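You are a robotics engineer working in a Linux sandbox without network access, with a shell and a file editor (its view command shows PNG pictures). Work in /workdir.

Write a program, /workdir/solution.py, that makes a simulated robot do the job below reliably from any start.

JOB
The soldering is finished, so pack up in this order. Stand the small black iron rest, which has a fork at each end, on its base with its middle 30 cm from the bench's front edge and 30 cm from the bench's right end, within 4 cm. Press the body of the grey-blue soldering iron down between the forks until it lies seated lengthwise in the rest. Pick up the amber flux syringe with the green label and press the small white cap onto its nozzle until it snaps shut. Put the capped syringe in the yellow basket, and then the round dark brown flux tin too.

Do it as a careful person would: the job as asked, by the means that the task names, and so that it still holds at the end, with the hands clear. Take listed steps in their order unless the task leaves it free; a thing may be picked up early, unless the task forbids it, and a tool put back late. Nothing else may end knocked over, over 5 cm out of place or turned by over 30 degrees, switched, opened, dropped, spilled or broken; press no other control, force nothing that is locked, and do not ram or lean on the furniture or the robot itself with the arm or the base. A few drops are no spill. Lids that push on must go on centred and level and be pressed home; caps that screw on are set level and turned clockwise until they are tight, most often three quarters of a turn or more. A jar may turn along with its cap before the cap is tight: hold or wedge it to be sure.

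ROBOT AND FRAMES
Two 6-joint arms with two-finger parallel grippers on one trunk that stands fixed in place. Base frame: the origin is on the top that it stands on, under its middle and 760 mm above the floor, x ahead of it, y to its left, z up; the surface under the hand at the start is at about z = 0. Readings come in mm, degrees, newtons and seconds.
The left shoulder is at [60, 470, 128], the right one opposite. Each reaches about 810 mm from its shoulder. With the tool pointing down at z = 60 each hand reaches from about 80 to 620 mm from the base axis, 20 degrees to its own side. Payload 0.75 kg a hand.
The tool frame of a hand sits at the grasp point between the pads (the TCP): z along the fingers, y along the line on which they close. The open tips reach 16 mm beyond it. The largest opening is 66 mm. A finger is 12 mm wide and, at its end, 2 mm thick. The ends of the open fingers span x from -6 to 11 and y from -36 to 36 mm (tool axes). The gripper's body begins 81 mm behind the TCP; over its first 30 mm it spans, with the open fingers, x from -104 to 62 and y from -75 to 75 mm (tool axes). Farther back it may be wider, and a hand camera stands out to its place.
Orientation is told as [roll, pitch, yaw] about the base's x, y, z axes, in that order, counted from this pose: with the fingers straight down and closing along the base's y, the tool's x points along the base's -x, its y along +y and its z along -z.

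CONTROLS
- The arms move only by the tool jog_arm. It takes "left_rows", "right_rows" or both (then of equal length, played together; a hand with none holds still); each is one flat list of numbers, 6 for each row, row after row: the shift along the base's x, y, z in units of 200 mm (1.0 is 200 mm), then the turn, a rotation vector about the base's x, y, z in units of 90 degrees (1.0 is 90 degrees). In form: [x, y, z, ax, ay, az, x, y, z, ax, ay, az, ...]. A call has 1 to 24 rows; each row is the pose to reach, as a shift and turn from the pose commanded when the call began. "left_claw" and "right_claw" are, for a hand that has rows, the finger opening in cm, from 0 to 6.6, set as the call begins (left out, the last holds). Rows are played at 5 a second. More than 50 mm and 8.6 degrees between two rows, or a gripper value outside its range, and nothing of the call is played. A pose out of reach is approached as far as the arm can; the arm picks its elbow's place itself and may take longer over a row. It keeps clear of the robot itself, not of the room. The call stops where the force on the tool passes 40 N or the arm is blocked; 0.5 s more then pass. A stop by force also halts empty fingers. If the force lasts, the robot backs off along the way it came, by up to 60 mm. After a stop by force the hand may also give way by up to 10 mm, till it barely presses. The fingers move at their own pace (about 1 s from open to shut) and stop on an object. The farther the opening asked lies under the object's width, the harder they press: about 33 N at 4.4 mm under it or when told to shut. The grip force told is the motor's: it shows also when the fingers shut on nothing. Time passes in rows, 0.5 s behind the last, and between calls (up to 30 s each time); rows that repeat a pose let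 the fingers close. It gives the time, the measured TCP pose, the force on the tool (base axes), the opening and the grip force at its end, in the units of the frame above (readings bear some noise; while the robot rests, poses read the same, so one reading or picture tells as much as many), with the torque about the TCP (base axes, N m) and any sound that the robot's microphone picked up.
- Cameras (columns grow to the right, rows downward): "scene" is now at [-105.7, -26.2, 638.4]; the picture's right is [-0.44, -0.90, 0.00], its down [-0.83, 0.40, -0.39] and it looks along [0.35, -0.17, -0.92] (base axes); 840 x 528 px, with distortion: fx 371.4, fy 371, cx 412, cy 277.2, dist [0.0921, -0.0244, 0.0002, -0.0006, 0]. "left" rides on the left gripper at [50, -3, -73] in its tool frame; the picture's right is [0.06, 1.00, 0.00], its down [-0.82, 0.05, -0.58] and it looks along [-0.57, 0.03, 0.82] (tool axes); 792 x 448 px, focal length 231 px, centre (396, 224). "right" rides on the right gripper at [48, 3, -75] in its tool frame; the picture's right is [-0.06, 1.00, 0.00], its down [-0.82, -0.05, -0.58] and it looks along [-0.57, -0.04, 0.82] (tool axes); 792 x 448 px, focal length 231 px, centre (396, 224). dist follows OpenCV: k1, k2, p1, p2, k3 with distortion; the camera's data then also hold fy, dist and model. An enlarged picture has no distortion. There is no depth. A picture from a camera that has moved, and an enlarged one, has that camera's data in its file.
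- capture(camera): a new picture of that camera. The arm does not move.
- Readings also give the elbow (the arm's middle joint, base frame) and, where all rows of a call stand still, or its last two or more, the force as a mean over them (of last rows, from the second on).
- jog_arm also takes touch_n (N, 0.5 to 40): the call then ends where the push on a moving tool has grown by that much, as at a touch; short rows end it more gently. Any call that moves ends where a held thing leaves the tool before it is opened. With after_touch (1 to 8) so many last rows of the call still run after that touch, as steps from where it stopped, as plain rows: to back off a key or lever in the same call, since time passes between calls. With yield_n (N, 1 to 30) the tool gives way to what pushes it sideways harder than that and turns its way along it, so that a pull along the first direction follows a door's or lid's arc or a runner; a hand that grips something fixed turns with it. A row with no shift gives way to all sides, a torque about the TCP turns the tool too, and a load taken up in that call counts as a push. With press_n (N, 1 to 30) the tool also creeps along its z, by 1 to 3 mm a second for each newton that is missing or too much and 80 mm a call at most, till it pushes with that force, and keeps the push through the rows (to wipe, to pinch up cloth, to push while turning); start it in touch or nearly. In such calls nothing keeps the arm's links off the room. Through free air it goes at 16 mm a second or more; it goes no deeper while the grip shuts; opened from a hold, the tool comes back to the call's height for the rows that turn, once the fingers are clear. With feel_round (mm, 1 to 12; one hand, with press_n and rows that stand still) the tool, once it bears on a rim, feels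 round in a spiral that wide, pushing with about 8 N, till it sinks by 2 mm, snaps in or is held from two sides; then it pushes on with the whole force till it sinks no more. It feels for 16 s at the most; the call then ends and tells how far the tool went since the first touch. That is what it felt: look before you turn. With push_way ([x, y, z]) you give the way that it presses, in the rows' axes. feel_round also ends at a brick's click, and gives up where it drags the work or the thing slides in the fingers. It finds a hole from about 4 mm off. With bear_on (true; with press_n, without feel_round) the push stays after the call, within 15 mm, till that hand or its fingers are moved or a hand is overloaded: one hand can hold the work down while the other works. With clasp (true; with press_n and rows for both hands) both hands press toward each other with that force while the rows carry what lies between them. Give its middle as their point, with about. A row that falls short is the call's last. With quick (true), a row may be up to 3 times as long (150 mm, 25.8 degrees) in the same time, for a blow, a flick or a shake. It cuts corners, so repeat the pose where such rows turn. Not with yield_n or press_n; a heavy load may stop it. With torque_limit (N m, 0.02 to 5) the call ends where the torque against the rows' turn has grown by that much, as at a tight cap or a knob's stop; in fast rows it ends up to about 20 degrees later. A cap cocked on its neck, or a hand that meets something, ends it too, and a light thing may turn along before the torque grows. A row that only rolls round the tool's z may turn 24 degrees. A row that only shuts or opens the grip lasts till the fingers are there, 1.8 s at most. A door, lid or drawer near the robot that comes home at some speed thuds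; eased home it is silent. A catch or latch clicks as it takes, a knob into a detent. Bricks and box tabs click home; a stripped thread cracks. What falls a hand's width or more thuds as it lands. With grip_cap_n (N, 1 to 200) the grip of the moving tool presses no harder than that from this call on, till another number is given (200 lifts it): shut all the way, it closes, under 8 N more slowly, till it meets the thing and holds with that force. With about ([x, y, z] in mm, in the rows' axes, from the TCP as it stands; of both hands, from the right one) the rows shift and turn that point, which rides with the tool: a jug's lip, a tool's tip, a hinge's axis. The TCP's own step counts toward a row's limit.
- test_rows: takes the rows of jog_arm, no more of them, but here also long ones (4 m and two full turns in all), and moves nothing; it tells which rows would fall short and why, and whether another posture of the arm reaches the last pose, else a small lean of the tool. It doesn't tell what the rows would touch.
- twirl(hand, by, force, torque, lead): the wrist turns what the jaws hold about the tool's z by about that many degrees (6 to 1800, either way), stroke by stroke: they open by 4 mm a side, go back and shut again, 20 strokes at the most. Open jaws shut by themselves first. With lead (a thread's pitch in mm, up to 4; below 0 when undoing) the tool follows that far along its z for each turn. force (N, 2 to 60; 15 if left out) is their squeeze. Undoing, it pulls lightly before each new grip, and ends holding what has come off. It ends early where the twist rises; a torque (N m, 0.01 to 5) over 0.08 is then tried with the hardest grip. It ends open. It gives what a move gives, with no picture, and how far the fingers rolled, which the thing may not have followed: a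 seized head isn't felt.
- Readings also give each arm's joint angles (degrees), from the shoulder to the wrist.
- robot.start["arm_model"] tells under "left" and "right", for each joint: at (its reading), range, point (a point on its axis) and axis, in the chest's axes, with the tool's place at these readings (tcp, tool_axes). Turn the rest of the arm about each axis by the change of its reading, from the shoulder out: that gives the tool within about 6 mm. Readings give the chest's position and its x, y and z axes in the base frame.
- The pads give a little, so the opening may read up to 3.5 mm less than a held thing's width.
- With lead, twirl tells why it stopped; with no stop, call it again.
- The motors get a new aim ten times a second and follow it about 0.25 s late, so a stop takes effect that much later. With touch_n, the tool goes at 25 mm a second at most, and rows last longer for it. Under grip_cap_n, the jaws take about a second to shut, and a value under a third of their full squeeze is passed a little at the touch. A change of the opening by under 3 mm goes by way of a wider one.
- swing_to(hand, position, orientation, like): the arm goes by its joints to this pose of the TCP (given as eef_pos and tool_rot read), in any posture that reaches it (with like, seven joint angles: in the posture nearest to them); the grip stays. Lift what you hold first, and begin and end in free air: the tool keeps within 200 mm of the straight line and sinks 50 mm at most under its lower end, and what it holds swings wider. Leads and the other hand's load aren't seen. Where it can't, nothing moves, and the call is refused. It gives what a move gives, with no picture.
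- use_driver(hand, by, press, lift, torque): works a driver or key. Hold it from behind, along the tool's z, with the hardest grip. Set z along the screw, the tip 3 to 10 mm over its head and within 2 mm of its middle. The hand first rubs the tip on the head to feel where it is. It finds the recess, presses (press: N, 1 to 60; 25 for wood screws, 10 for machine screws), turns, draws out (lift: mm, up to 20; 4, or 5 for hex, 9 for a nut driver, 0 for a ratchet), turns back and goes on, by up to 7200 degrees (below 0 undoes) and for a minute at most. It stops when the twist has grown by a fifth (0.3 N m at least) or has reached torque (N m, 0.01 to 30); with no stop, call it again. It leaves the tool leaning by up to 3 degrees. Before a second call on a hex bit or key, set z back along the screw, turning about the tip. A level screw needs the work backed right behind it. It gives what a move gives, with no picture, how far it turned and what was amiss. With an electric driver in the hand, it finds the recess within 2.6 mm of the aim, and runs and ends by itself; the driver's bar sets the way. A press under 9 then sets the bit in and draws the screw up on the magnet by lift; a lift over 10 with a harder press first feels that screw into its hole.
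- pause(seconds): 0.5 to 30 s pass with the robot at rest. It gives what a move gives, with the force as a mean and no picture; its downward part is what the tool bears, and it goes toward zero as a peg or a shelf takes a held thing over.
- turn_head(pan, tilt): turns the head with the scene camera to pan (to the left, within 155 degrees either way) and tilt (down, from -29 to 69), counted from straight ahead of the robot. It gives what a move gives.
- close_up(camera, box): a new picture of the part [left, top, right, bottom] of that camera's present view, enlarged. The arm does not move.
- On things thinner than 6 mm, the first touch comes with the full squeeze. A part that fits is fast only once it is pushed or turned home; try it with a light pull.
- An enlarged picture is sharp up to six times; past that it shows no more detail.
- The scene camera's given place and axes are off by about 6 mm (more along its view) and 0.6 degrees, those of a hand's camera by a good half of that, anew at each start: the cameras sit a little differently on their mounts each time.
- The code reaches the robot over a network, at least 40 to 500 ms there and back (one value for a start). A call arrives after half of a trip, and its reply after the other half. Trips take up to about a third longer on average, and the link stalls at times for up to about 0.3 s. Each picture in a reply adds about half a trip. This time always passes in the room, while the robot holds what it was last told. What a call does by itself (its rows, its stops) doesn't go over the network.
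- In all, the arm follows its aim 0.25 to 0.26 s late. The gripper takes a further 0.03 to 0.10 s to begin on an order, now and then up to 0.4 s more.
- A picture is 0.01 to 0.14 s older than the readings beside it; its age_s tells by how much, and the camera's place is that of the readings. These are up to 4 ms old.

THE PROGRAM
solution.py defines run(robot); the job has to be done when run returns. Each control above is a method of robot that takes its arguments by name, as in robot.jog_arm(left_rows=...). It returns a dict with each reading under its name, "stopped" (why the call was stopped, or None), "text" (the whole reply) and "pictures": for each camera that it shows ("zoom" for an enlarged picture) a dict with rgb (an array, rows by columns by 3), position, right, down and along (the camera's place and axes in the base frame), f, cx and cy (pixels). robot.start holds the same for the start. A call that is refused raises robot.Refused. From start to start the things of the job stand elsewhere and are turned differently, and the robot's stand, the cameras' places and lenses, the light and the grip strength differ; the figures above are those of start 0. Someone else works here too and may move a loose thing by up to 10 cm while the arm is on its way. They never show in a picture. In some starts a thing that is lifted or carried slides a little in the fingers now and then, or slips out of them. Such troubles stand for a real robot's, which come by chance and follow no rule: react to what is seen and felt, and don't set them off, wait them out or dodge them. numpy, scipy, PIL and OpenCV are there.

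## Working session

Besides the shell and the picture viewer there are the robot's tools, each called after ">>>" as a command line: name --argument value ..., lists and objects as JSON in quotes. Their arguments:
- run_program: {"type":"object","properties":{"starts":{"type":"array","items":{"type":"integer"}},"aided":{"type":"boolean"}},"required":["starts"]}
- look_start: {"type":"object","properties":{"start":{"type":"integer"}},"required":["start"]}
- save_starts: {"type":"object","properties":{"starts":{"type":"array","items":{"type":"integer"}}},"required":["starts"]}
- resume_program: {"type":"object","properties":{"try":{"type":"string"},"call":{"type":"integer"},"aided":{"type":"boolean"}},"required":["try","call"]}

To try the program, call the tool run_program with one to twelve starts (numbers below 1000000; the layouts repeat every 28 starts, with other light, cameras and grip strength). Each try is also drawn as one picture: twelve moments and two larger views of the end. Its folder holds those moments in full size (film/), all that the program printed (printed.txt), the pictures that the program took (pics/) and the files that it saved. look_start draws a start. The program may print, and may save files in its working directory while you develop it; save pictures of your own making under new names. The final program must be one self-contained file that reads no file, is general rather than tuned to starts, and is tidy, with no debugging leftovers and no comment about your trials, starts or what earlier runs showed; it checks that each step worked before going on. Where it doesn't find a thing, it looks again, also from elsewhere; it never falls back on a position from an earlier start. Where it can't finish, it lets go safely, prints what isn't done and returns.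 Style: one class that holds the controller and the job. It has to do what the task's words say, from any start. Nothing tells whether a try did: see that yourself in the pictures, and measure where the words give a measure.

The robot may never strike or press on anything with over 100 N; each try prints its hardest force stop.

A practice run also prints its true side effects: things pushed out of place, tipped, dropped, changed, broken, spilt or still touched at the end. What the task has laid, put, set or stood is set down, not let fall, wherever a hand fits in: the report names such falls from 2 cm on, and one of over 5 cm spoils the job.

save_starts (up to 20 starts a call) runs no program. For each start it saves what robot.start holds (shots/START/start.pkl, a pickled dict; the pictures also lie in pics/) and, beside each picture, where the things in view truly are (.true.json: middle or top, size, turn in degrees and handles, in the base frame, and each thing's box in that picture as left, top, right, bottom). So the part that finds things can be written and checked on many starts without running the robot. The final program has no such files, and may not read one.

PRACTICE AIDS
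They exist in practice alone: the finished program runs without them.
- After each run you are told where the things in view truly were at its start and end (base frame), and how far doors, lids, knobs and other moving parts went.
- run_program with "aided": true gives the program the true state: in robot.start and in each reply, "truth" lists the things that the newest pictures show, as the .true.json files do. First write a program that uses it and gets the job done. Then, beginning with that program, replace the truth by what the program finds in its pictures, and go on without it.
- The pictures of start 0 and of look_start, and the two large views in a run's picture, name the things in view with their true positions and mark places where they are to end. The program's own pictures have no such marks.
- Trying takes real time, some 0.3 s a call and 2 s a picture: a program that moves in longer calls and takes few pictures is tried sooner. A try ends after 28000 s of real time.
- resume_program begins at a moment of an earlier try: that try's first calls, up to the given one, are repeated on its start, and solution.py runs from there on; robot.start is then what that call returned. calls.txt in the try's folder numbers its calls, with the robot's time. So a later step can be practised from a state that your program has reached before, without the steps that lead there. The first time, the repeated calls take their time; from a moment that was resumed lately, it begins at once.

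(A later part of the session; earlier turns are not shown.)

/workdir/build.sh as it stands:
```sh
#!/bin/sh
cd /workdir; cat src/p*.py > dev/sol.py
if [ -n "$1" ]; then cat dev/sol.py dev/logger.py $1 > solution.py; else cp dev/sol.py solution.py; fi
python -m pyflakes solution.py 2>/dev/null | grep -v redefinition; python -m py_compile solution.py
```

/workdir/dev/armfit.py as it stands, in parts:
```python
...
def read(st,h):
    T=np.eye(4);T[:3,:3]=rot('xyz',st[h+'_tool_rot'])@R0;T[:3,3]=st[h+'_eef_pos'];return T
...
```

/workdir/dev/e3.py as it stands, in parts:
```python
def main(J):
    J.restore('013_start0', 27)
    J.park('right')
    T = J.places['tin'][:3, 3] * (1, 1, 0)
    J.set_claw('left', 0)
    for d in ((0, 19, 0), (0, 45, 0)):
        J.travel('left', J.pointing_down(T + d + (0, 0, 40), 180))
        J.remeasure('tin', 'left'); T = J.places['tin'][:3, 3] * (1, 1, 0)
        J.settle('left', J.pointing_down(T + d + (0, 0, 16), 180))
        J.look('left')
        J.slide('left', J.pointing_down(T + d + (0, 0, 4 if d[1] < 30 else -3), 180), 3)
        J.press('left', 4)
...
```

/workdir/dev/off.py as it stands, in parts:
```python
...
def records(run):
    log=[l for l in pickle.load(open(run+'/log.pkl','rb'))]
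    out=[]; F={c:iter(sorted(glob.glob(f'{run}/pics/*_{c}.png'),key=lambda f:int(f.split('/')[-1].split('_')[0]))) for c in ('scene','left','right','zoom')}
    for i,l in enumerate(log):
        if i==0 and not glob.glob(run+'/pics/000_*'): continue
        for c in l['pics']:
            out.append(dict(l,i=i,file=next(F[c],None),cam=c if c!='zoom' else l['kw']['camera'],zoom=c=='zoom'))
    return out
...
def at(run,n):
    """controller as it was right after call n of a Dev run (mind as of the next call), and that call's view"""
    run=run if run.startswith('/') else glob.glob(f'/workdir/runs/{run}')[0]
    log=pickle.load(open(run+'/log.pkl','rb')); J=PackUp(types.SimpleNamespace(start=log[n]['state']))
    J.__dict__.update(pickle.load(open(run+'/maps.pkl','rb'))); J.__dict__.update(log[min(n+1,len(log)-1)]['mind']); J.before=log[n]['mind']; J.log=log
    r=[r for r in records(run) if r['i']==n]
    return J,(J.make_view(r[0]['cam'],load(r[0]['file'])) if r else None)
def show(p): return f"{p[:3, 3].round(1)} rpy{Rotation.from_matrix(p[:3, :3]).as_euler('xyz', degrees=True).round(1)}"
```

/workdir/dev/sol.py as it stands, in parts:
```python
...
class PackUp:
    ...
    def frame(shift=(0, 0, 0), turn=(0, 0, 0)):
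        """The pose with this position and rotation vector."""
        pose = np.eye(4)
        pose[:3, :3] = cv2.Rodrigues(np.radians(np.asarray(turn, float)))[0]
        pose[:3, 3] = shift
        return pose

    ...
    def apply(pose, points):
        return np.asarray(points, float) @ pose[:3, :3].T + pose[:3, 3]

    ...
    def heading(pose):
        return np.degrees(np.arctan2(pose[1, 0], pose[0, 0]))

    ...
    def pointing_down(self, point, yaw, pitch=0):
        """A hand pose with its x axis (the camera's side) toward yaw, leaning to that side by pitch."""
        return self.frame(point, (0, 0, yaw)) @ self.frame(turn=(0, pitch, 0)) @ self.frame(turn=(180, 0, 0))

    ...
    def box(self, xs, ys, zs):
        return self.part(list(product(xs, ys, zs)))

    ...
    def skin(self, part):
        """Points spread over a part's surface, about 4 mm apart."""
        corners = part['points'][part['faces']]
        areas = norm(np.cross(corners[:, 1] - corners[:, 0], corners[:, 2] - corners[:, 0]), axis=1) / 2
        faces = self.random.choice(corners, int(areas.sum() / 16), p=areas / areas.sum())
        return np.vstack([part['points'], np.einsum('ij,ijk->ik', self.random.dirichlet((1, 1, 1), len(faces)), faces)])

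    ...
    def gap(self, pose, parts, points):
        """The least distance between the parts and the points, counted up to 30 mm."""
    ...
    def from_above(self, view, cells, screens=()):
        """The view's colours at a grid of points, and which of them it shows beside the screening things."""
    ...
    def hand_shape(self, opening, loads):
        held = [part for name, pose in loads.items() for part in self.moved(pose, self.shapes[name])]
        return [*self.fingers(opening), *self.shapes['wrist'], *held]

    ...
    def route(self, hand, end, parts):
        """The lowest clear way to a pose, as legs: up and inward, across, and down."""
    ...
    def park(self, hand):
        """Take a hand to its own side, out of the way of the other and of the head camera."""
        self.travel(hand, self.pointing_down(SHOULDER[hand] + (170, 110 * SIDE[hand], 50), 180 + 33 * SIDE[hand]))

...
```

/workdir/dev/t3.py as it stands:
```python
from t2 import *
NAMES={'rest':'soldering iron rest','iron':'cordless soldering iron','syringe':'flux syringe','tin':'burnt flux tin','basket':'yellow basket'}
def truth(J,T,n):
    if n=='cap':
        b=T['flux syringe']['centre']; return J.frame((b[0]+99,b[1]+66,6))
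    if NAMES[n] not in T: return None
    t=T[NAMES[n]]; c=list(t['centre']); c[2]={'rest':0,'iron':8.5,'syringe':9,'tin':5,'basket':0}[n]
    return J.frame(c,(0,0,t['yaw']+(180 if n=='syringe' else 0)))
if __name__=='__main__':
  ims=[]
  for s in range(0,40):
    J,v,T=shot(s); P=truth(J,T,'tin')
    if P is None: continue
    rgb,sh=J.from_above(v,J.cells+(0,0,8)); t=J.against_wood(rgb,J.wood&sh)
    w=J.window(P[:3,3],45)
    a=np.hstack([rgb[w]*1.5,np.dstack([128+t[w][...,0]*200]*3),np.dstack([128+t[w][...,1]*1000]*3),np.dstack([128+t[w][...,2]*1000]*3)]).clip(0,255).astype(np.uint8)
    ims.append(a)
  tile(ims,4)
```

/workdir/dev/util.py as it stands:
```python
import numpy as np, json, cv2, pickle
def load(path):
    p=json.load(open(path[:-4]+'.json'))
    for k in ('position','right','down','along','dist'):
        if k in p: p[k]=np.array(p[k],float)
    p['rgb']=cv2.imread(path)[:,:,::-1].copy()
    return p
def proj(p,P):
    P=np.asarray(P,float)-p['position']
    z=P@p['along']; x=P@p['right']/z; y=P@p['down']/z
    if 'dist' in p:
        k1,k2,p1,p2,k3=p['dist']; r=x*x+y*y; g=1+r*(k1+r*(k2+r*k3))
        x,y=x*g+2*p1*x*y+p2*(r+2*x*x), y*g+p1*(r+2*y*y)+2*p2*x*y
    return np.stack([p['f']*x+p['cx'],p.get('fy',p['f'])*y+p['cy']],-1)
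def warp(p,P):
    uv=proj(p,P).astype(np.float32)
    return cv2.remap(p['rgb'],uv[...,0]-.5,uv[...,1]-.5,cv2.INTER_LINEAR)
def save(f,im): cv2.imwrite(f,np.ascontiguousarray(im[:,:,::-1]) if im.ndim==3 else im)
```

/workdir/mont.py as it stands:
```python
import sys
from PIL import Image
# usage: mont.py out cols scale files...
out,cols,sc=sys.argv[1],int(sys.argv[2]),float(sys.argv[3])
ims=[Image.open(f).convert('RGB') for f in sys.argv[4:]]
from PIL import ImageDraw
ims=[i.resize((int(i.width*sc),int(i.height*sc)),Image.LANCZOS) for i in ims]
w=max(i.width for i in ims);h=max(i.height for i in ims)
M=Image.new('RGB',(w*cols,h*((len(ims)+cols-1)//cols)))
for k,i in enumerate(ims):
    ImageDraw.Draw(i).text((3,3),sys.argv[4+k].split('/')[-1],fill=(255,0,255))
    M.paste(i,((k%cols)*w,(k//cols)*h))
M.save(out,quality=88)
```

View /workdir/runs/016_start0/film.png

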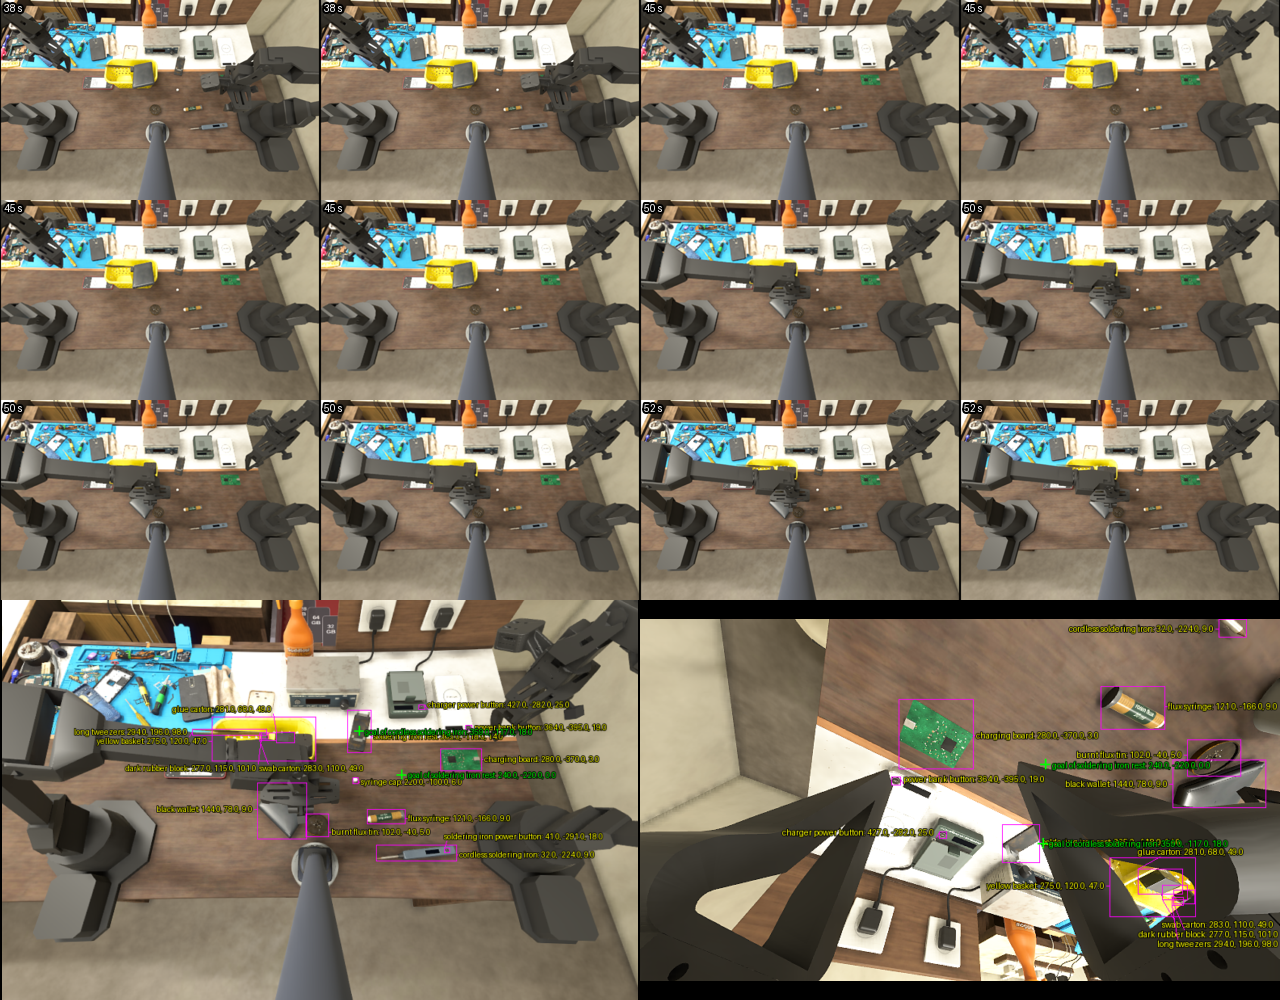

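```bash
cd /workdir && cat > dev/t10.py <<'E'
from off import *
J,_=at('016_start0',2)
W=J.apply(J.frame((246,67,104),(0,0,6)),J.skin(J.box((-62.5,62.5),(-48,48),(-9.5,9.5))))
parts=J.hand_shape(0,{})
for leg in J.route('left',J.pointing_down((116.4,28.5,40),180),parts):
    for p in leg: print(p[:3,3].round(), round(J.heading(p)), [round(J.gap(p,[q],W)) for q in parts])
import json
d=json.load(open('shots/0/pics/000_scene.true.json'))
for t in d[list(d)[-1]] if isinstance(d,dict) else d: print(t['name'],t.get('centre',t.get('top')),t.get('size'),t.get('yaw'),t.get('tilt'))
E
python dev/t10.py
```

```text
[229. 356. 178.] 148 [30, 30, 30, 30, 30, 30, 30, 30]
[233. 346. 177.] 149 [30, 30, 30, 30, 30, 30, 30, 30]
[237. 331. 177.] 151 [30, 30, 30, 30, 30, 30, 30, 30]
[241. 313. 175.] 152 [30, 30, 30, 30, 30, 30, 30, 30]
[244. 294. 173.] 154 [30, 30, 30, 30, 30, 30, 30, 30]
[245. 275. 170.] 156 [30, 30, 30, 30, 30, 30, 30, 30]
[245. 256. 166.] 158 [30, 30, 30, 30, 30, 30, 30, 30]
[243. 236. 161.] 160 [30, 30, 30, 30, 30, 30, 30, 30]
[240. 216. 156.] 161 [30, 30, 30, 30, 30, 30, 30, 30]
[235. 195. 150.] 163 [30, 30, 30, 30, 30, 30, 30, 30]
[228. 175. 144.] 165 [30, 30, 30, 30, 30, 30, 30, 30]
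[220. 155. 137.] 167 [30, 30, 30, 30, 30, 30, 30, 30]
[211. 135. 129.] 169 [19, 23, 30, 30, 30, 30, 30, 30]
[199. 116. 120.] 171 [7, 8, 30, 30, 30, 30, 30, 30]
[187.  97. 111.] 172 [1, 0, 30, 30, 30, 30, 30, 30]
[172.  79. 101.] 174 [1, 3, 30, 30, 30, 30, 30, 30]
[156.  62.  90.] 176 [11, 14, 22, 22, 30, 30, 30, 30]
[139.  46.  79.] 178 [25, 26, 25, 27, 30, 30, 30, 30]
[126.  35.  71.] 179 [30, 30, 30, 30, 30, 30, 30, 30]
[118.  30.  66.] 180 [30, 30, 30, 30, 30, 30, 30, 30]
[116.  29.  65.] 180 [30, 30, 30, 30, 30, 30, 30, 30]
[116.  28.  57.] -180 [30, 30, 30, 30, 30, 30, 30, 30]
[116.  28.  50.] 180 [30, 30, 30, 30, 30, 30, 30, 30]
[116.  28.  42.] 180 [30, 30, 30, 30, 30, 30, 30, 30]
[116.  29.  40.] -180 [30, 30, 30, 30, 30, 30, 30, 30]
soldering iron rest [365.0, -118.0, 14.0] [112.0, 44.0, 28.0] 167.0 0
cordless soldering iron [32.0, -224.0, 9.0] [175.0, 20.0, 17.0] 97.0 0
iron rest [359.0, -117.0, 18.0] [200.0, 24.0] 167.0 None
flux syringe [121.0, -166.0, 9.0] [18.0, 24.0, 86.0] -81.0 90
yellow basket [275.0, 120.0, 47.0] [239.0, 132.0, 94.0] -90.0 0
burnt flux tin [115.0, 11.0, 5.0] [53.0, 52.0, 10.0] -12.0 0
yellow tester screwdriver [408.0, 471.0, 9.0] [137.0, 14.0, 14.0] 40.0 0
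green precision screwdriver [475.0, 421.0, 10.0] [125.0, 18.0, 18.0] -6.0 1
power bank button [364.0, -395.0, 19.0] None None None
charging board [280.0, -370.0, 3.0] [90.0, 60.0, 6.0] -90.0 0
yellow precision screwdriver [471.0, 465.0, 10.0] [125.0, 18.0, 18.0] -156.0 1
black SIM tray [461.0, 480.0, 3.0] [25.0, 18.0, 2.0] 118.0 0
thin grey flex strip [470.0, 400.0, 3.0] [35.0, 9.0, 1.0] -16.0 0
blue rear housing [426.0, 590.0, 10.0] [154.0, 75.0, 8.0] 48.0 4
silver SIM tray [512.0, 437.0, 3.0] [28.0, 20.0, 2.0] -134.0 0
volume key [517.0, 508.0, 3.0] [20.0, 3.0, 2.0] 86.0 0
```

```bash
cd /workdir && ls runs | tail -4
cat dev/t2.py dev/util.py; cat > dev/t10.py <<'E'
from off import *
ims=[]
for run in ('013_start0',):
    J,v=at(run,12)
    B=J.places['basket']; print(show(B))
    grid=np.dstack([*np.mgrid[-170:171,-120:121],np.full((341,241),100)])
    rgb,shown=J.from_above(v,J.apply(B,grid))
    ims.append(rgb.astype(np.uint8))
for run in ('007_start40','007_start45','007_start39'):
    R=records('/workdir/runs/'+run)
    print(run,[(r['i'],r['cam'],r['zoom'],r['state'].get(r['cam']+'_eef_pos')) for r in R if r['cam']=='left'])
E
python dev/t10.py
```

```text
013_start0
014_start0
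015_start0
016_start0
from off import *
import json
def shot(s):
    d=pickle.load(open(f'/workdir/shots/{s}/start.pkl','rb'))
    J=PackUp(types.SimpleNamespace(start=d)); v=J.make_view('scene',d['pictures']['scene'])
    T={x['name']:x for x in json.load(open(f'/workdir/shots/{s}/pics/000_scene.true.json'))['things']}
    likely=(abs(J.cells[..., 0] - 30) < 70) & (abs(abs(J.cells[..., 1]) - 200) < 120)
    J.grain,J.wood=J.grain_of(v,J.cells,likely)
    return J,v,T
if __name__=='__main__':
    ims=[]
    for run in ['runs/007_start40','runs/007_start45','runs/007_start39']:
        J,R=boot(run); ims.append(J.wood)
    for s in (1,2,3,4,5,6,7,8,9): ims.append(shot(s)[0].wood)
    tile([cv2.resize(np.dstack([m[::-1,::-1].astype(np.uint8)*255]*3),None,fx=.35,fy=.35,interpolation=cv2.INTER_AREA) for m in ims],3)
import numpy as np, json, cv2, pickle
def load(path):
    p=json.load(open(path[:-4]+'.json'))
    for k in ('position','right','down','along','dist'):
        if k in p: p[k]=np.array(p[k],float)
    p['rgb']=cv2.imread(path)[:,:,::-1].copy()
    return p
def proj(p,P):
    P=np.asarray(P,float)-p['position']
    z=P@p['along']; x=P@p['right']/z; y=P@p['down']/z
    if 'dist' in p:
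        k1,k2,p1,p2,k3=p['dist']; r=x*x+y*y; g=1+r*(k1+r*(k2+r*k3))
        x,y=x*g+2*p1*x*y+p2*(r+2*x*x), y*g+p1*(r+2*y*y)+2*p2*x*y
    return np.stack([p['f']*x+p['cx'],p.get('fy',p['f'])*y+p['cy']],-1)
def warp(p,P):
    uv=proj(p,P).astype(np.float32)
    return cv2.remap(p['rgb'],uv[...,0]-.5,uv[...,1]-.5,cv2.INTER_LINEAR)
def save(f,im): cv2.imwrite(f,np.ascontiguousarray(im[:,:,::-1]) if im.ndim==3 else im)
[274.6 118.6   0. ] rpy[ 0.   0.  89.7]
007_start40 [(0, 'left', False, [397.2, 469.6, 302.3]), (52, 'left', False, [19.0, 223.5, 201.9]), (54, 'left', False, [18.6, 217.5, 62.2]), (57, 'left', False, [18.4, 218.3, 61.3]), (60, 'left', False, [18.5, 218.7, 60.9]), (62, 'left', False, [19.7, 219.6, 171.9]), (64, 'left', False, [249.8, 178.7, 194.1]), (66, 'left', False, [253.6, 176.5, 144.9]), (67, 'left', True, [253.6, 176.5, 144.9]), (69, 'left', False, [253.1, 179.6, 159.7]), (70, 'left', True, [253.1, 179.6, 159.7]), (72, 'left', False, [251.4, 177.1, 170.2]), (73, 'left', True, [251.4, 177.1, 170.2]), (75, 'left', False, [151.8, 30.8, 183.4]), (77, 'left', False, [100.4, -58.5, 187.6])]
007_start45 [(0, 'left', False, [396.5, 469.8, 277.4]), (52, 'left', False, [16.6, 222.4, 204.7]), (54, 'left', False, [20.2, 217.1, 60.2]), (57, 'left', False, [20.6, 217.9, 59.4]), (60, 'left', False, [20.8, 218.4, 58.5]), (62, 'left', False, [19.4, 221.0, 172.0]), (64, 'left', False, [148.6, 81.5, 193.6]), (66, 'left', False, [152.6, 76.1, 145.2]), (67, 'left', True, [152.6, 76.1, 145.2]), (69, 'left', False, [153.4, 76.6, 165.4]), (70, 'left', True, [153.4, 76.6, 165.4]), (72, 'left', False, [153.3, 77.0, 165.6]), (73, 'left', True, [153.3, 77.0, 165.6]), (75, 'left', False, [149.5, 31.1, 184.7]), (77, 'left', False, [102.5, -57.9, 189.2])]
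007_start39 [(0, 'left', False, [396.9, 469.8, 278.4]), (52, 'left', False, [19.7, 225.1, 202.8]), (54, 'left', False, [17.8, 217.6, 63.4]), (57, 'left', False, [18.5, 217.8, 62.1]), (60, 'left', False, [18.9, 218.1, 61.7]), (62, 'left', False, [19.8, 220.9, 169.9]), (64, 'left', False, [150.4, 178.6, 196.7]), (66, 'left', False, [152.8, 175.5, 144.5]), (67, 'left', True, [152.8, 175.5, 144.5]), (69, 'left', False, [153.0, 179.7, 160.1]), (70, 'left', True, [153.0, 179.7, 160.1]), (72, 'left', False, [151.6, 177.0, 170.0]), (73, 'left', True, [151.6, 177.0, 170.0]), (75, 'left', False, [151.3, 31.1, 183.8]), (77, 'left', False, [101.7, -58.7, 187.7])]
```

```bash
cd /workdir && python - <<'E'
s=open('dev/e3.py').read()
s=s.replace("    J.park('right')\n","    J.clutter = J.apply(J.frame((246, 67, 104), (0, 0, 6)), J.skin(J.box((-65, 65), (-50, 50), (-10, 12))))\n    J.park('right')\n")
open('dev/e3.py','w').write(s)
E
./build.sh dev/e3.py
```

```text
(no output)
```

>>> resume_program --try "013_start0" --call 27 --aided true

```text
start 0: the program ran to its end; ended at 90 s after 26 calls; force stops 0; side effects: none; picture: runs/017_start0/film.png
truly, at the start (base frame, mm): soldering iron rest middle [365.0, -118.0, 14.0], turned 167.0 degrees; cordless soldering iron middle [32.0, -224.0, 9.0], turned 97.0 degrees; iron rest top [359.0, -117.0, 18.0], turned 167.0 degrees; flux syringe middle [121.0, -166.0, 9.0], turned -81.0 degrees; yellow basket middle [275.0, 120.0, 47.0], turned -90.0 degrees; burnt flux tin middle [115.0, 11.0, 5.0], turned -12.0 degrees; yellow tester screwdriver middle [408.0, 471.0, 9.0], turned 40.0 degrees; green precision screwdriver middle [475.0, 421.0, 10.0], turned -6.0 degrees; power bank button middle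 [364.0, -395.0, 19.0], slid to -0.0 (shut 0.0, open 2.0); charging board middle [280.0, -370.0, 3.0], turned -90.0 degrees; yellow precision screwdriver middle [471.0, 465.0, 10.0], turned -156.0 degrees; black SIM tray middle [461.0, 480.0, 3.0], turned 118.0 degrees; thin grey flex strip middle [470.0, 400.0, 3.0], turned -16.0 degrees; blue rear housing middle [426.0, 590.0, 10.0], turned 48.0 degrees; silver SIM tray middle [512.0, 437.0, 3.0], turned -134.0 degrees; volume key middle [517.0, 508.0, 3.0], turned 86.0 degrees
truly, at the end (base frame, mm): soldering iron rest middle [365.0, -118.0, 14.0], turned 167.0 degrees; cordless soldering iron middle [32.0, -224.0, 9.0], turned 97.0 degrees; iron rest top [359.0, -117.0, 18.0], turned 167.0 degrees; flux syringe middle [121.0, -166.0, 9.0], turned -81.0 degrees; yellow basket middle [275.0, 120.0, 47.0], turned -90.0 degrees; burnt flux tin middle [115.0, 9.0, 5.0], turned -12.0 degrees; amber tape roll middle [253.0, 68.0, 30.0], turned -88.0 degrees; black wallet middle [247.0, 66.0, 104.0], turned -84.0 degrees; glue carton middle [281.0, 68.0, 49.0], turned -85.0 degrees; swab carton middle [282.0, 110.0, 49.0], turned -92.0 degrees; dark rubber block middle [277.0, 115.0, 101.0], turned -87.0 degrees; syringe cap middle [220.0, -100.0, 6.0], turned -90.0 degrees; charging board middle [280.0, -370.0, 3.0], turned -90.0 degrees; long tweezers middle [294.0, 196.0, 98.0], turned -91.0 degrees; power bank button middle [364.0, -395.0, 19.0], slid to -0.0 (shut 0.0, open 2.0); charger power button middle [427.0, -282.0, 25.0], slid to -0.0 (shut 0.0, open 2.0)
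truly, parts that move: power bank button slides from 0 (shut) to 2 (open) mm: -0 at the start, -0 to -0 on the way, -0 at the end; soldering iron power button slides from 0 (shut) to 2 (open) mm: -0 at the start, -0 to -0 on the way, -0 at the end; charger power button slides from 0 (shut) to 2 (open) mm: -0 at the start, -0 to -0 on the way, -0 at the end
ValueError: matmul: Input operand 1 does not have enough dimensions (has 0, gufunc core with signature (n?,k),(k,m?)->(n?,m?) requires 1)
```

```bash
cd /workdir && cat runs/017_start0/dev.txt | cut -c1-170 | head -60;  python mont.py pics/a.jpg 2 0.8 runs/017_start0/pics/*zoom.png
```

```text
[1 t42] travel right [ 230.  -360.   178.2] rpy[-180.    0. -147.] q [ 33. -29. 124.   0.  85.  -0.] left [ 1.   0.9 -1.2 -0.   0.5 -0.6]
[2 t45] claw left 0 -> 0.0 24.4 at [227.5 360.9 177.7]
[4 t53] travel left [116.4  28.5  40. ] rpy[180.   0. 180.] q [82. 23. 91. -0. 66. 82.] left [ 0.3  0.8 -0.8 -0.   0.2  0. ]
[5 t53]   register left True [ 3.5 -1.1  2.3  0.1  0.1  0.1]
[5 t53]   fit tin ['left'] [114.8   9.8   4.7] rpy[ 0.  -0.2 -0. ] q0.75 moved [-1.6  0.3 -0.3  0.  -0.2  0. ] true [115.0, 11.0, 5.0] -12.0 0
[6 t56]   slide left [ -4.8   2.2 -27.2] left [-1.1 -0.7  0.5 -0.   0.  -0. ] F [0.9, -2.3, 4.5] 
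[7 t58]   slide left [-1.1 -0.7  0.5] left [-0.2 -0.8  0.8 -0.   0.   0.1] F [-0.4, 5.2, 2.5] 
[8 t60]   slide left [-0.2 -0.8  0.8] left [-0.1 -0.4  0.6 -0.   0.  -0.3] F [-0.8, 12.2, -1.8] 
[9 t60]   register left True [0.1 0.  0.3 0.  0.1 0. ]
[10 t63]   slide left [ -0.1  -0.4 -11.7] left [-0.1  1.9 -5.   0.6  0.2  0. ] F [0.0, -1.2, 11.3] 
[13 t67]   register left True [ 0.  -0.2 -0.2  0.  -0.   0. ]
[14 t67] touch [115.   26.3   9.2] rpy[-179.3    0.3  179.9] [-0.9, 9.3, -0.7]
[15 t71]   slide left [ 0.  0. 35.] left [ 1.1 -0.6  3.8 -0.4 -0.3  0. ] F [-0.7, 1.7, -10.0] 
[16 t73] travel left [114.8  54.8  40. ] rpy[180.   0. 180.] q [82. 19. 99. -0. 63. 82.] left [ 1.7  0.7 -0.7  0.3  0.1 -0. ]
[17 t73]   register left True [-0.2  0.6 -0.6 -0.1 -0.1 -0.1]
[17 t73]   fit tin ['left'] [116.4   7.4   5. ] rpy[ 0.1 -0.1  0. ] q0.74 moved [ 1.6 -2.5  0.3  0.1  0.1  0. ] true [115.0, 9.0, 5.0] -12.0 0
[18 t76]   slide left [  3.5  -2.4 -24.1] left [-0.  -1.  -0.  -0.2  0.  -0.1] F [0.8, -3.2, 5.5] 
[19 t76]   register left True [ 0.  -0.2  0.5  0.   0.1  0. ]
[20 t80]   slide left [ -0.1  -0.8 -19.5] left [-0.9  1.4 -3.6  0.5  0.2 -0.3] F [0.0, -4.0, 11.2] 
[23 t84]   register left True [-0.2  0.1  0.1  0.   0.   0. ]
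[24 t84] touch [118.5  50.7   0.3] rpy[-179.4    0.5  180. ] [-1.3, 1.1, 1.5]
[25 t88]   slide left [ 0.  0. 35.] left [ 0.5 -2.1  3.5 -0.5 -0.2  0.2] F [0.7, 2.4, -9.2] 
[25 t88] 0 45 [  65.8   42.5   77.4   40.4   84.2 -127.3] 0
[25 t88] 0 -45 [102.1  37.3  88.4 -46.3  73.  -56.1] 0
[25 t88] 30 45 [  64.2   30.4  100.6   54.7   59.8 -119.4] 0
[25 t88] 30 -45 [ 98.3  50.6  62.3 -34.   97.3 -46.8] 0
[25 t88] 60 45 [  68.3   20.7  118.8   77.1   34.7 -116.3] 0
[25 t88] 60 -45 [ 92.1  67.2  29.3 -23.2 122.7 -33.6] 0
[25 t88] 90 45 [  79.7   15.6  128.   137.9   10.8 -145.7] 0
[25 t88] 90 -45 [ 84.8  76.2  11.3  -5.4 137.2  -7.7] 0
[25 t88] 120 45 [ 93.3  17.5 124.5 -94.5  22.9 119.8] 0
[25 t88] 120 -45 [ 77.3  76.2  11.3  17.3 134.9  24.8] 0
[25 t88] 150 45 [100.9  25.5 109.8 -63.6  48.3 117.1] 0
[25 t88] 150 -45 [ 70.5  57.5  48.7  29.  108.6  41.2] 0
[25 t88] 180 45 [101.6  36.7  88.6 -46.4  73.  123.2] 0
[25 t88] 180 -45 [65.4 43.3 76.8 40.2 84.3 52.2] 0
[25 t88] 210 45 [ 97.9  49.6  63.5 -34.2  97.1 133. ] 0
[25 t88] 210 -45 [ 63.6  30.9 100.8  54.8  59.8  59.6] 0
[25 t88] 240 45 [ 91.8  64.7  33.5 -22.9 121.1 146.9] 0
[25 t88] 240 -45 [ 67.7  21.  119.5  78.4  34.8  61.7] 0
[25 t88] 270 45 [ 84.7  75.8  11.3  -5.5 137.7 172.2] 0
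[25 t88] 270 -45 [ 79.6  15.8 129.1 141.7  11.9  30.2] 0
[25 t88] 300 45 [  77.5   75.7   11.3   17.5  135.3 -154.8] 0
[25 t88] 300 -45 [ 93.7  17.8 125.4 -97.   23.3 -57.1] 0
[25 t88] 330 45 [  70.8   56.1   50.6   29.1  108.1 -138.8] 0
[25 t88] 330 -45 [101.5  25.9 110.3 -64.   48.3 -61.5] 0
[26 t90] claw left 73 -> 65.9 0.0 at [118.1  52.3  33.8]
[26 t90] Traceback (most recent call last):
  File "solution.py", line 878, in run
    main(J)
    ~~~~^^^
  File "solution.py", line 907, in main
    J.pick('left', 'tin', grip)
    ~~~~~~^^^^^^^^^^^^^^^^^^^^^
  File "solution.py", line 769, in pick
    self.travel(hand, self.raised(self.places[name] @ grip, HOVER))
                                  ~~~~~~~~~~~~~~~~~~^~~~~~
ValueError: matmul: Input operand 1 does not have enough dimensions (has 0, gufunc core with signature (n?,k),(k,m?)->(n?,m?) requires 1)

[26 t90] cpu 4.511447716
```

View /workdir/pics/a.jpg

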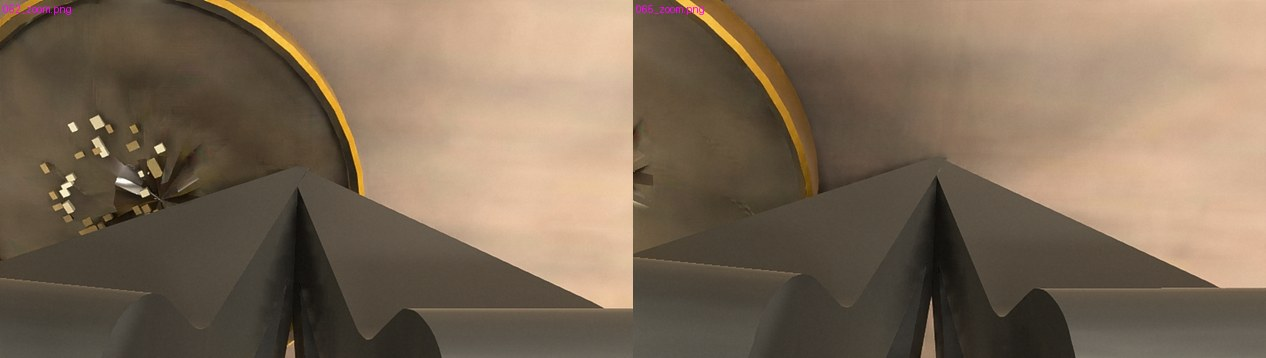

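```bash
cd /workdir
cat > dev/t10.py <<'E'
from off import *
import json
for s in range(28):
    T={}
    for c in ('scene','left','right'):
        T.update({x['name']:x for x in json.load(open(f'/workdir/shots/{s}/pics/000_{c}.true.json'))['things']})
    print(s,*[f"{k}:{np.array(T[n]['centre'][:2]).astype(int)}{int(T[n]['yaw'])}" if n in T else k+':-' for k,n in {'rest': 'soldering iron rest', 'iron': 'cordless soldering iron', 'syr': 'flux syringe', 'tin': 'burnt flux tin', 'bas': 'yellow basket'}.items()])
E
python dev/t10.py; cat dev/t4.py dev/t5.py
```

```text
0 rest:[ 365 -118]167 iron:[  32 -224]97 syr:[ 121 -166]-81 tin:[115  11]-12 bas:[275 120]-90
1 rest:[ 346 -103]-140 iron:[  81 -290]-41 syr:[ 121 -166]-81 tin:[188 -50]168 bas:[275 120]-90
2 rest:[ 300 -201]133 iron:[  62 -323]166 syr:[ 121 -216]-81 tin:[   4 -117]170 bas:[274  70]-90
3 rest:[ 317 -145]-31 iron:[  26 -193]94 syr:[ 121 -166]-81 tin:[113 -42]-107 bas:[275 120]-90
4 rest:[ 315 -252]-57 iron:[  62 -297]-87 syr:[ 121 -166]-81 tin:[34 91]162 bas:[275 120]-90
5 rest:[ 230 -236]88 iron:[ -85 -354]14 syr:[  21 -266]-81 tin:[ -93 -105]144 bas:[175  20]-90
6 rest:[ 365 -101]-138 iron:[ 110 -303]-90 syr:[ 121 -166]-81 tin:[146 -30]-56 bas:[275 120]-90
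7 rest:[ 346 -171]83 iron:[  -8 -247]-106 syr:[ 121 -166]-81 tin:[ 52 -96]156 bas:[274 120]-90
8 rest:[ 296 -154]5 iron:[  81 -313]-18 syr:[ 121 -216]-81 tin:[130 -64]16 bas:[275  70]-90
9 rest:[ 291 -154]-70 iron:[  50 -263]108 syr:[ 121 -166]-81 tin:[93 63]83 bas:[275 120]-90
10 rest:[ 350 -171]70 iron:[  -7 -208]103 syr:[ 121 -166]-81 tin:[125  84]52 bas:[274 120]-90
11 rest:[ 207 -134]-77 iron:[ -69 -308]-62 syr:[  21 -166]-81 tin:- bas:[175 120]-90
12 rest:[ 356 -120]156 iron:[  30 -203]109 syr:[ 121 -166]-81 tin:[227 -50]-172 bas:[275 120]-90
13 rest:[ 346 -102]15 iron:[  21 -273]-47 syr:[ 121 -166]-81 tin:[56 81]-177 bas:[274 120]-90
14 rest:[ 343 -214]-179 iron:[  80 -343]-172 syr:[ 121 -216]-81 tin:[100  39]-4 bas:[275  70]-90
15 rest:[ 361 -247]-77 iron:[  33 -293]-86 syr:[ 121 -216]-81 tin:[115 -45]68 bas:[275  70]-90
16 rest:[ 379 -169]-104 iron:[  31 -301]-76 syr:[ 121 -216]-81 tin:[115 -62]-54 bas:[275  70]-90
17 rest:[ 262 -200]33 iron:[ -82 -306]77 syr:[  21 -266]-81 tin:[ -90 -126]-91 bas:[175  20]-90
18 rest:[ 352 -129]148 iron:[  22 -292]-167 syr:[ 121 -166]-81 tin:[116  50]-77 bas:[274 120]-90
19 rest:[ 302 -125]67 iron:[ 110 -303]-90 syr:[ 121 -166]-81 tin:[   2 -105]147 bas:[275 120]-90
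20 rest:[ 260 -164]89 iron:[ -29 -330]162 syr:[  71 -216]-81 tin:[ -46 -128]50 bas:[224  70]-90
21 rest:[317 -93]64 iron:[   0 -248]-122 syr:[ 121 -166]-81 tin:[ 37 106]-52 bas:[274 120]-90
22 rest:[ 359 -136]21 iron:[   5 -213]118 syr:[ 121 -166]-81 tin:[96 23]-73 bas:[274 120]-90
23 rest:[ 307 -160]115 iron:[  66 -293]0 syr:[ 121 -216]-81 tin:[  18 -113]-63 bas:[275  70]-90
24 rest:[ 317 -252]-52 iron:[  -4 -288]88 syr:[ 121 -216]-81 tin:[  88 -126]-166 bas:[275  70]-90
25 rest:[ 321 -150]33 iron:[  58 -254]180 syr:[ 121 -166]-81 tin:[121  60]36 bas:[275 120]-90
26 rest:[ 251 -124]-89 iron:[  16 -226]95 syr:[  71 -216]-81 tin:[-64 -93]-68 bas:[225  70]-90
27 rest:[ 311 -137]-74 iron:[  24 -286]-85 syr:[ 121 -166]-81 tin:[147 -69]-67 bas:[275 120]-90
from t3 import *
M=np.array([[1,0,0],[0,1,1],[0,-.5,.5]])
reg={'rest':('rest',6,(-45,45),14),'iron':('iron',14,(-80,22),6),'amber':('syringe',12,(24,33),5),'amber2':('syringe',12,(-33,-18),5),'green':('syringe',12,(-12,18),5),'nozzle':('syringe',10,(38,42),3),'flange':('syringe',10,(-42,-38),5),'tin':('tin',8,(-16,16),16),'cap':('cap',9,(-3,3),3),'basket':('basket',94,(-80,-10),58)}
S={k:[] for k in list(reg)+['wood','floor']}
F={}
for s in range(40):
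    J,v,T=shot(s); rgb,sh=J.from_above(v,J.cells); t=J.tones(J.blur(rgb,1.2)); w=np.median(t[J.wood],0)
    S['wood'].append((t[J.wood][::200]-w)@M.T)
    fx=T['flux syringe']['centre'][0]-181
    m=sh&(J.cells[...,0]<fx-30)&(abs(abs(J.cells[...,1])-180)<80); S['floor'].append((t[m][::20]-w)@M.T)
    for n in ('rest','iron','syringe','tin','cap','basket'):
        P=truth(J,T,n)
        if P is not None: F[s,n]=J.fit(J.shapes[n],P,[v],(8,8,0,0,0,2 if n not in('tin','cap') else 0))
    for k,(n,z,xs,h) in reg.items():
        if (s,n) not in F: continue
        P=F[s,n][0]; g=np.dstack(np.broadcast_arrays(np.arange(*xs)[:,None],np.arange(-h,h+1)[None],0)); c=J.apply(P,g); c[...,2]=z
        S[k].append((J.tones(J.sample(J.blur(v['rgb'],.6),J.project(v,c))).reshape(-1,3)-w)@M.T)
pickle.dump(F,open('dev/F.pkl','wb'))
for k,a in S.items():
    a=[x for x in a if len(x)]; med=np.array([np.median(x,0) for x in a]); A=np.vstack(a)
    print(f'{k:8}','px 10/50/90',*np.percentile(A,(10,50,90),axis=0).T,' medians min/max',*np.percentile(med,(0,100),axis=0).T)
for n in ('rest','iron','syringe','tin','cap','basket'): print(n,np.sort([q for (s,m),(P,q) in F.items() if m==n])[[0,1,2,3,10,20,-1]])
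from t3 import *
from multiprocessing import Pool
F=pickle.load(open('dev/F.pkl','rb'))
def one(s):
    cv2.setNumThreads(1)
    J,v,T=shot(s); res={}
    c=J.find_corner(); b=np.array(T['flux syringe']['centre'][:2])-(121,-166)
    for n in LOOKS:
        C=[(p,sc) for p,sc in J.candidates(n,v) if J.apply(inv(c),p[:3,3])[:2].min()>0]; P=truth(J,T,n)
        if P is None: continue
        good=[(sc,norm(p[:2,3]-F[s,n][0][:2,3]),(J.heading(p)-J.heading(P)+90)%180-90,J.fit(J.shapes[n],p,[v],(4,4,0,0,0,4))[1]) for p,sc in C if norm(p[:2,3]-P[:2,3])<(75 if n=='iron' else 35)]
        bad=[(sc,*(p[:2,3]-b),J.fit(J.shapes[n],p,[v],(4,4,0,0,0,4))[1]) for p,sc in C if norm(p[:2,3]-P[:2,3])>=(75 if n=='iron' else 35) and sc>.4]
        res[n]=((good[0] if good else (0,0,0,0)),bad)
    return res
R=Pool(2).map(one,range(0,40))
for n in LOOKS:
    a=np.array([r[n][0] for r in R if n in r]); print(n,'true',np.sort(a[:,0])[[0,1,2,20,-1]],'dist',np.sort(a[:,1])[[20,-3,-2,-1]],'q',np.sort(a[:,3])[[0,1,2,20,-1]])
    B=sorted([b for r in R if n in r for b in r[n][1]],reverse=True); seen=[]
    for b in B:
        if all(norm(np.subtract(b[1:3],o))>40 for o in seen):
            seen.append(b[1:3]); print('    false',np.array(b),'maxq',max(x[3] for x in B if norm(np.subtract(b[1:3],x[1:3]))<=40).__round__(2))
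```

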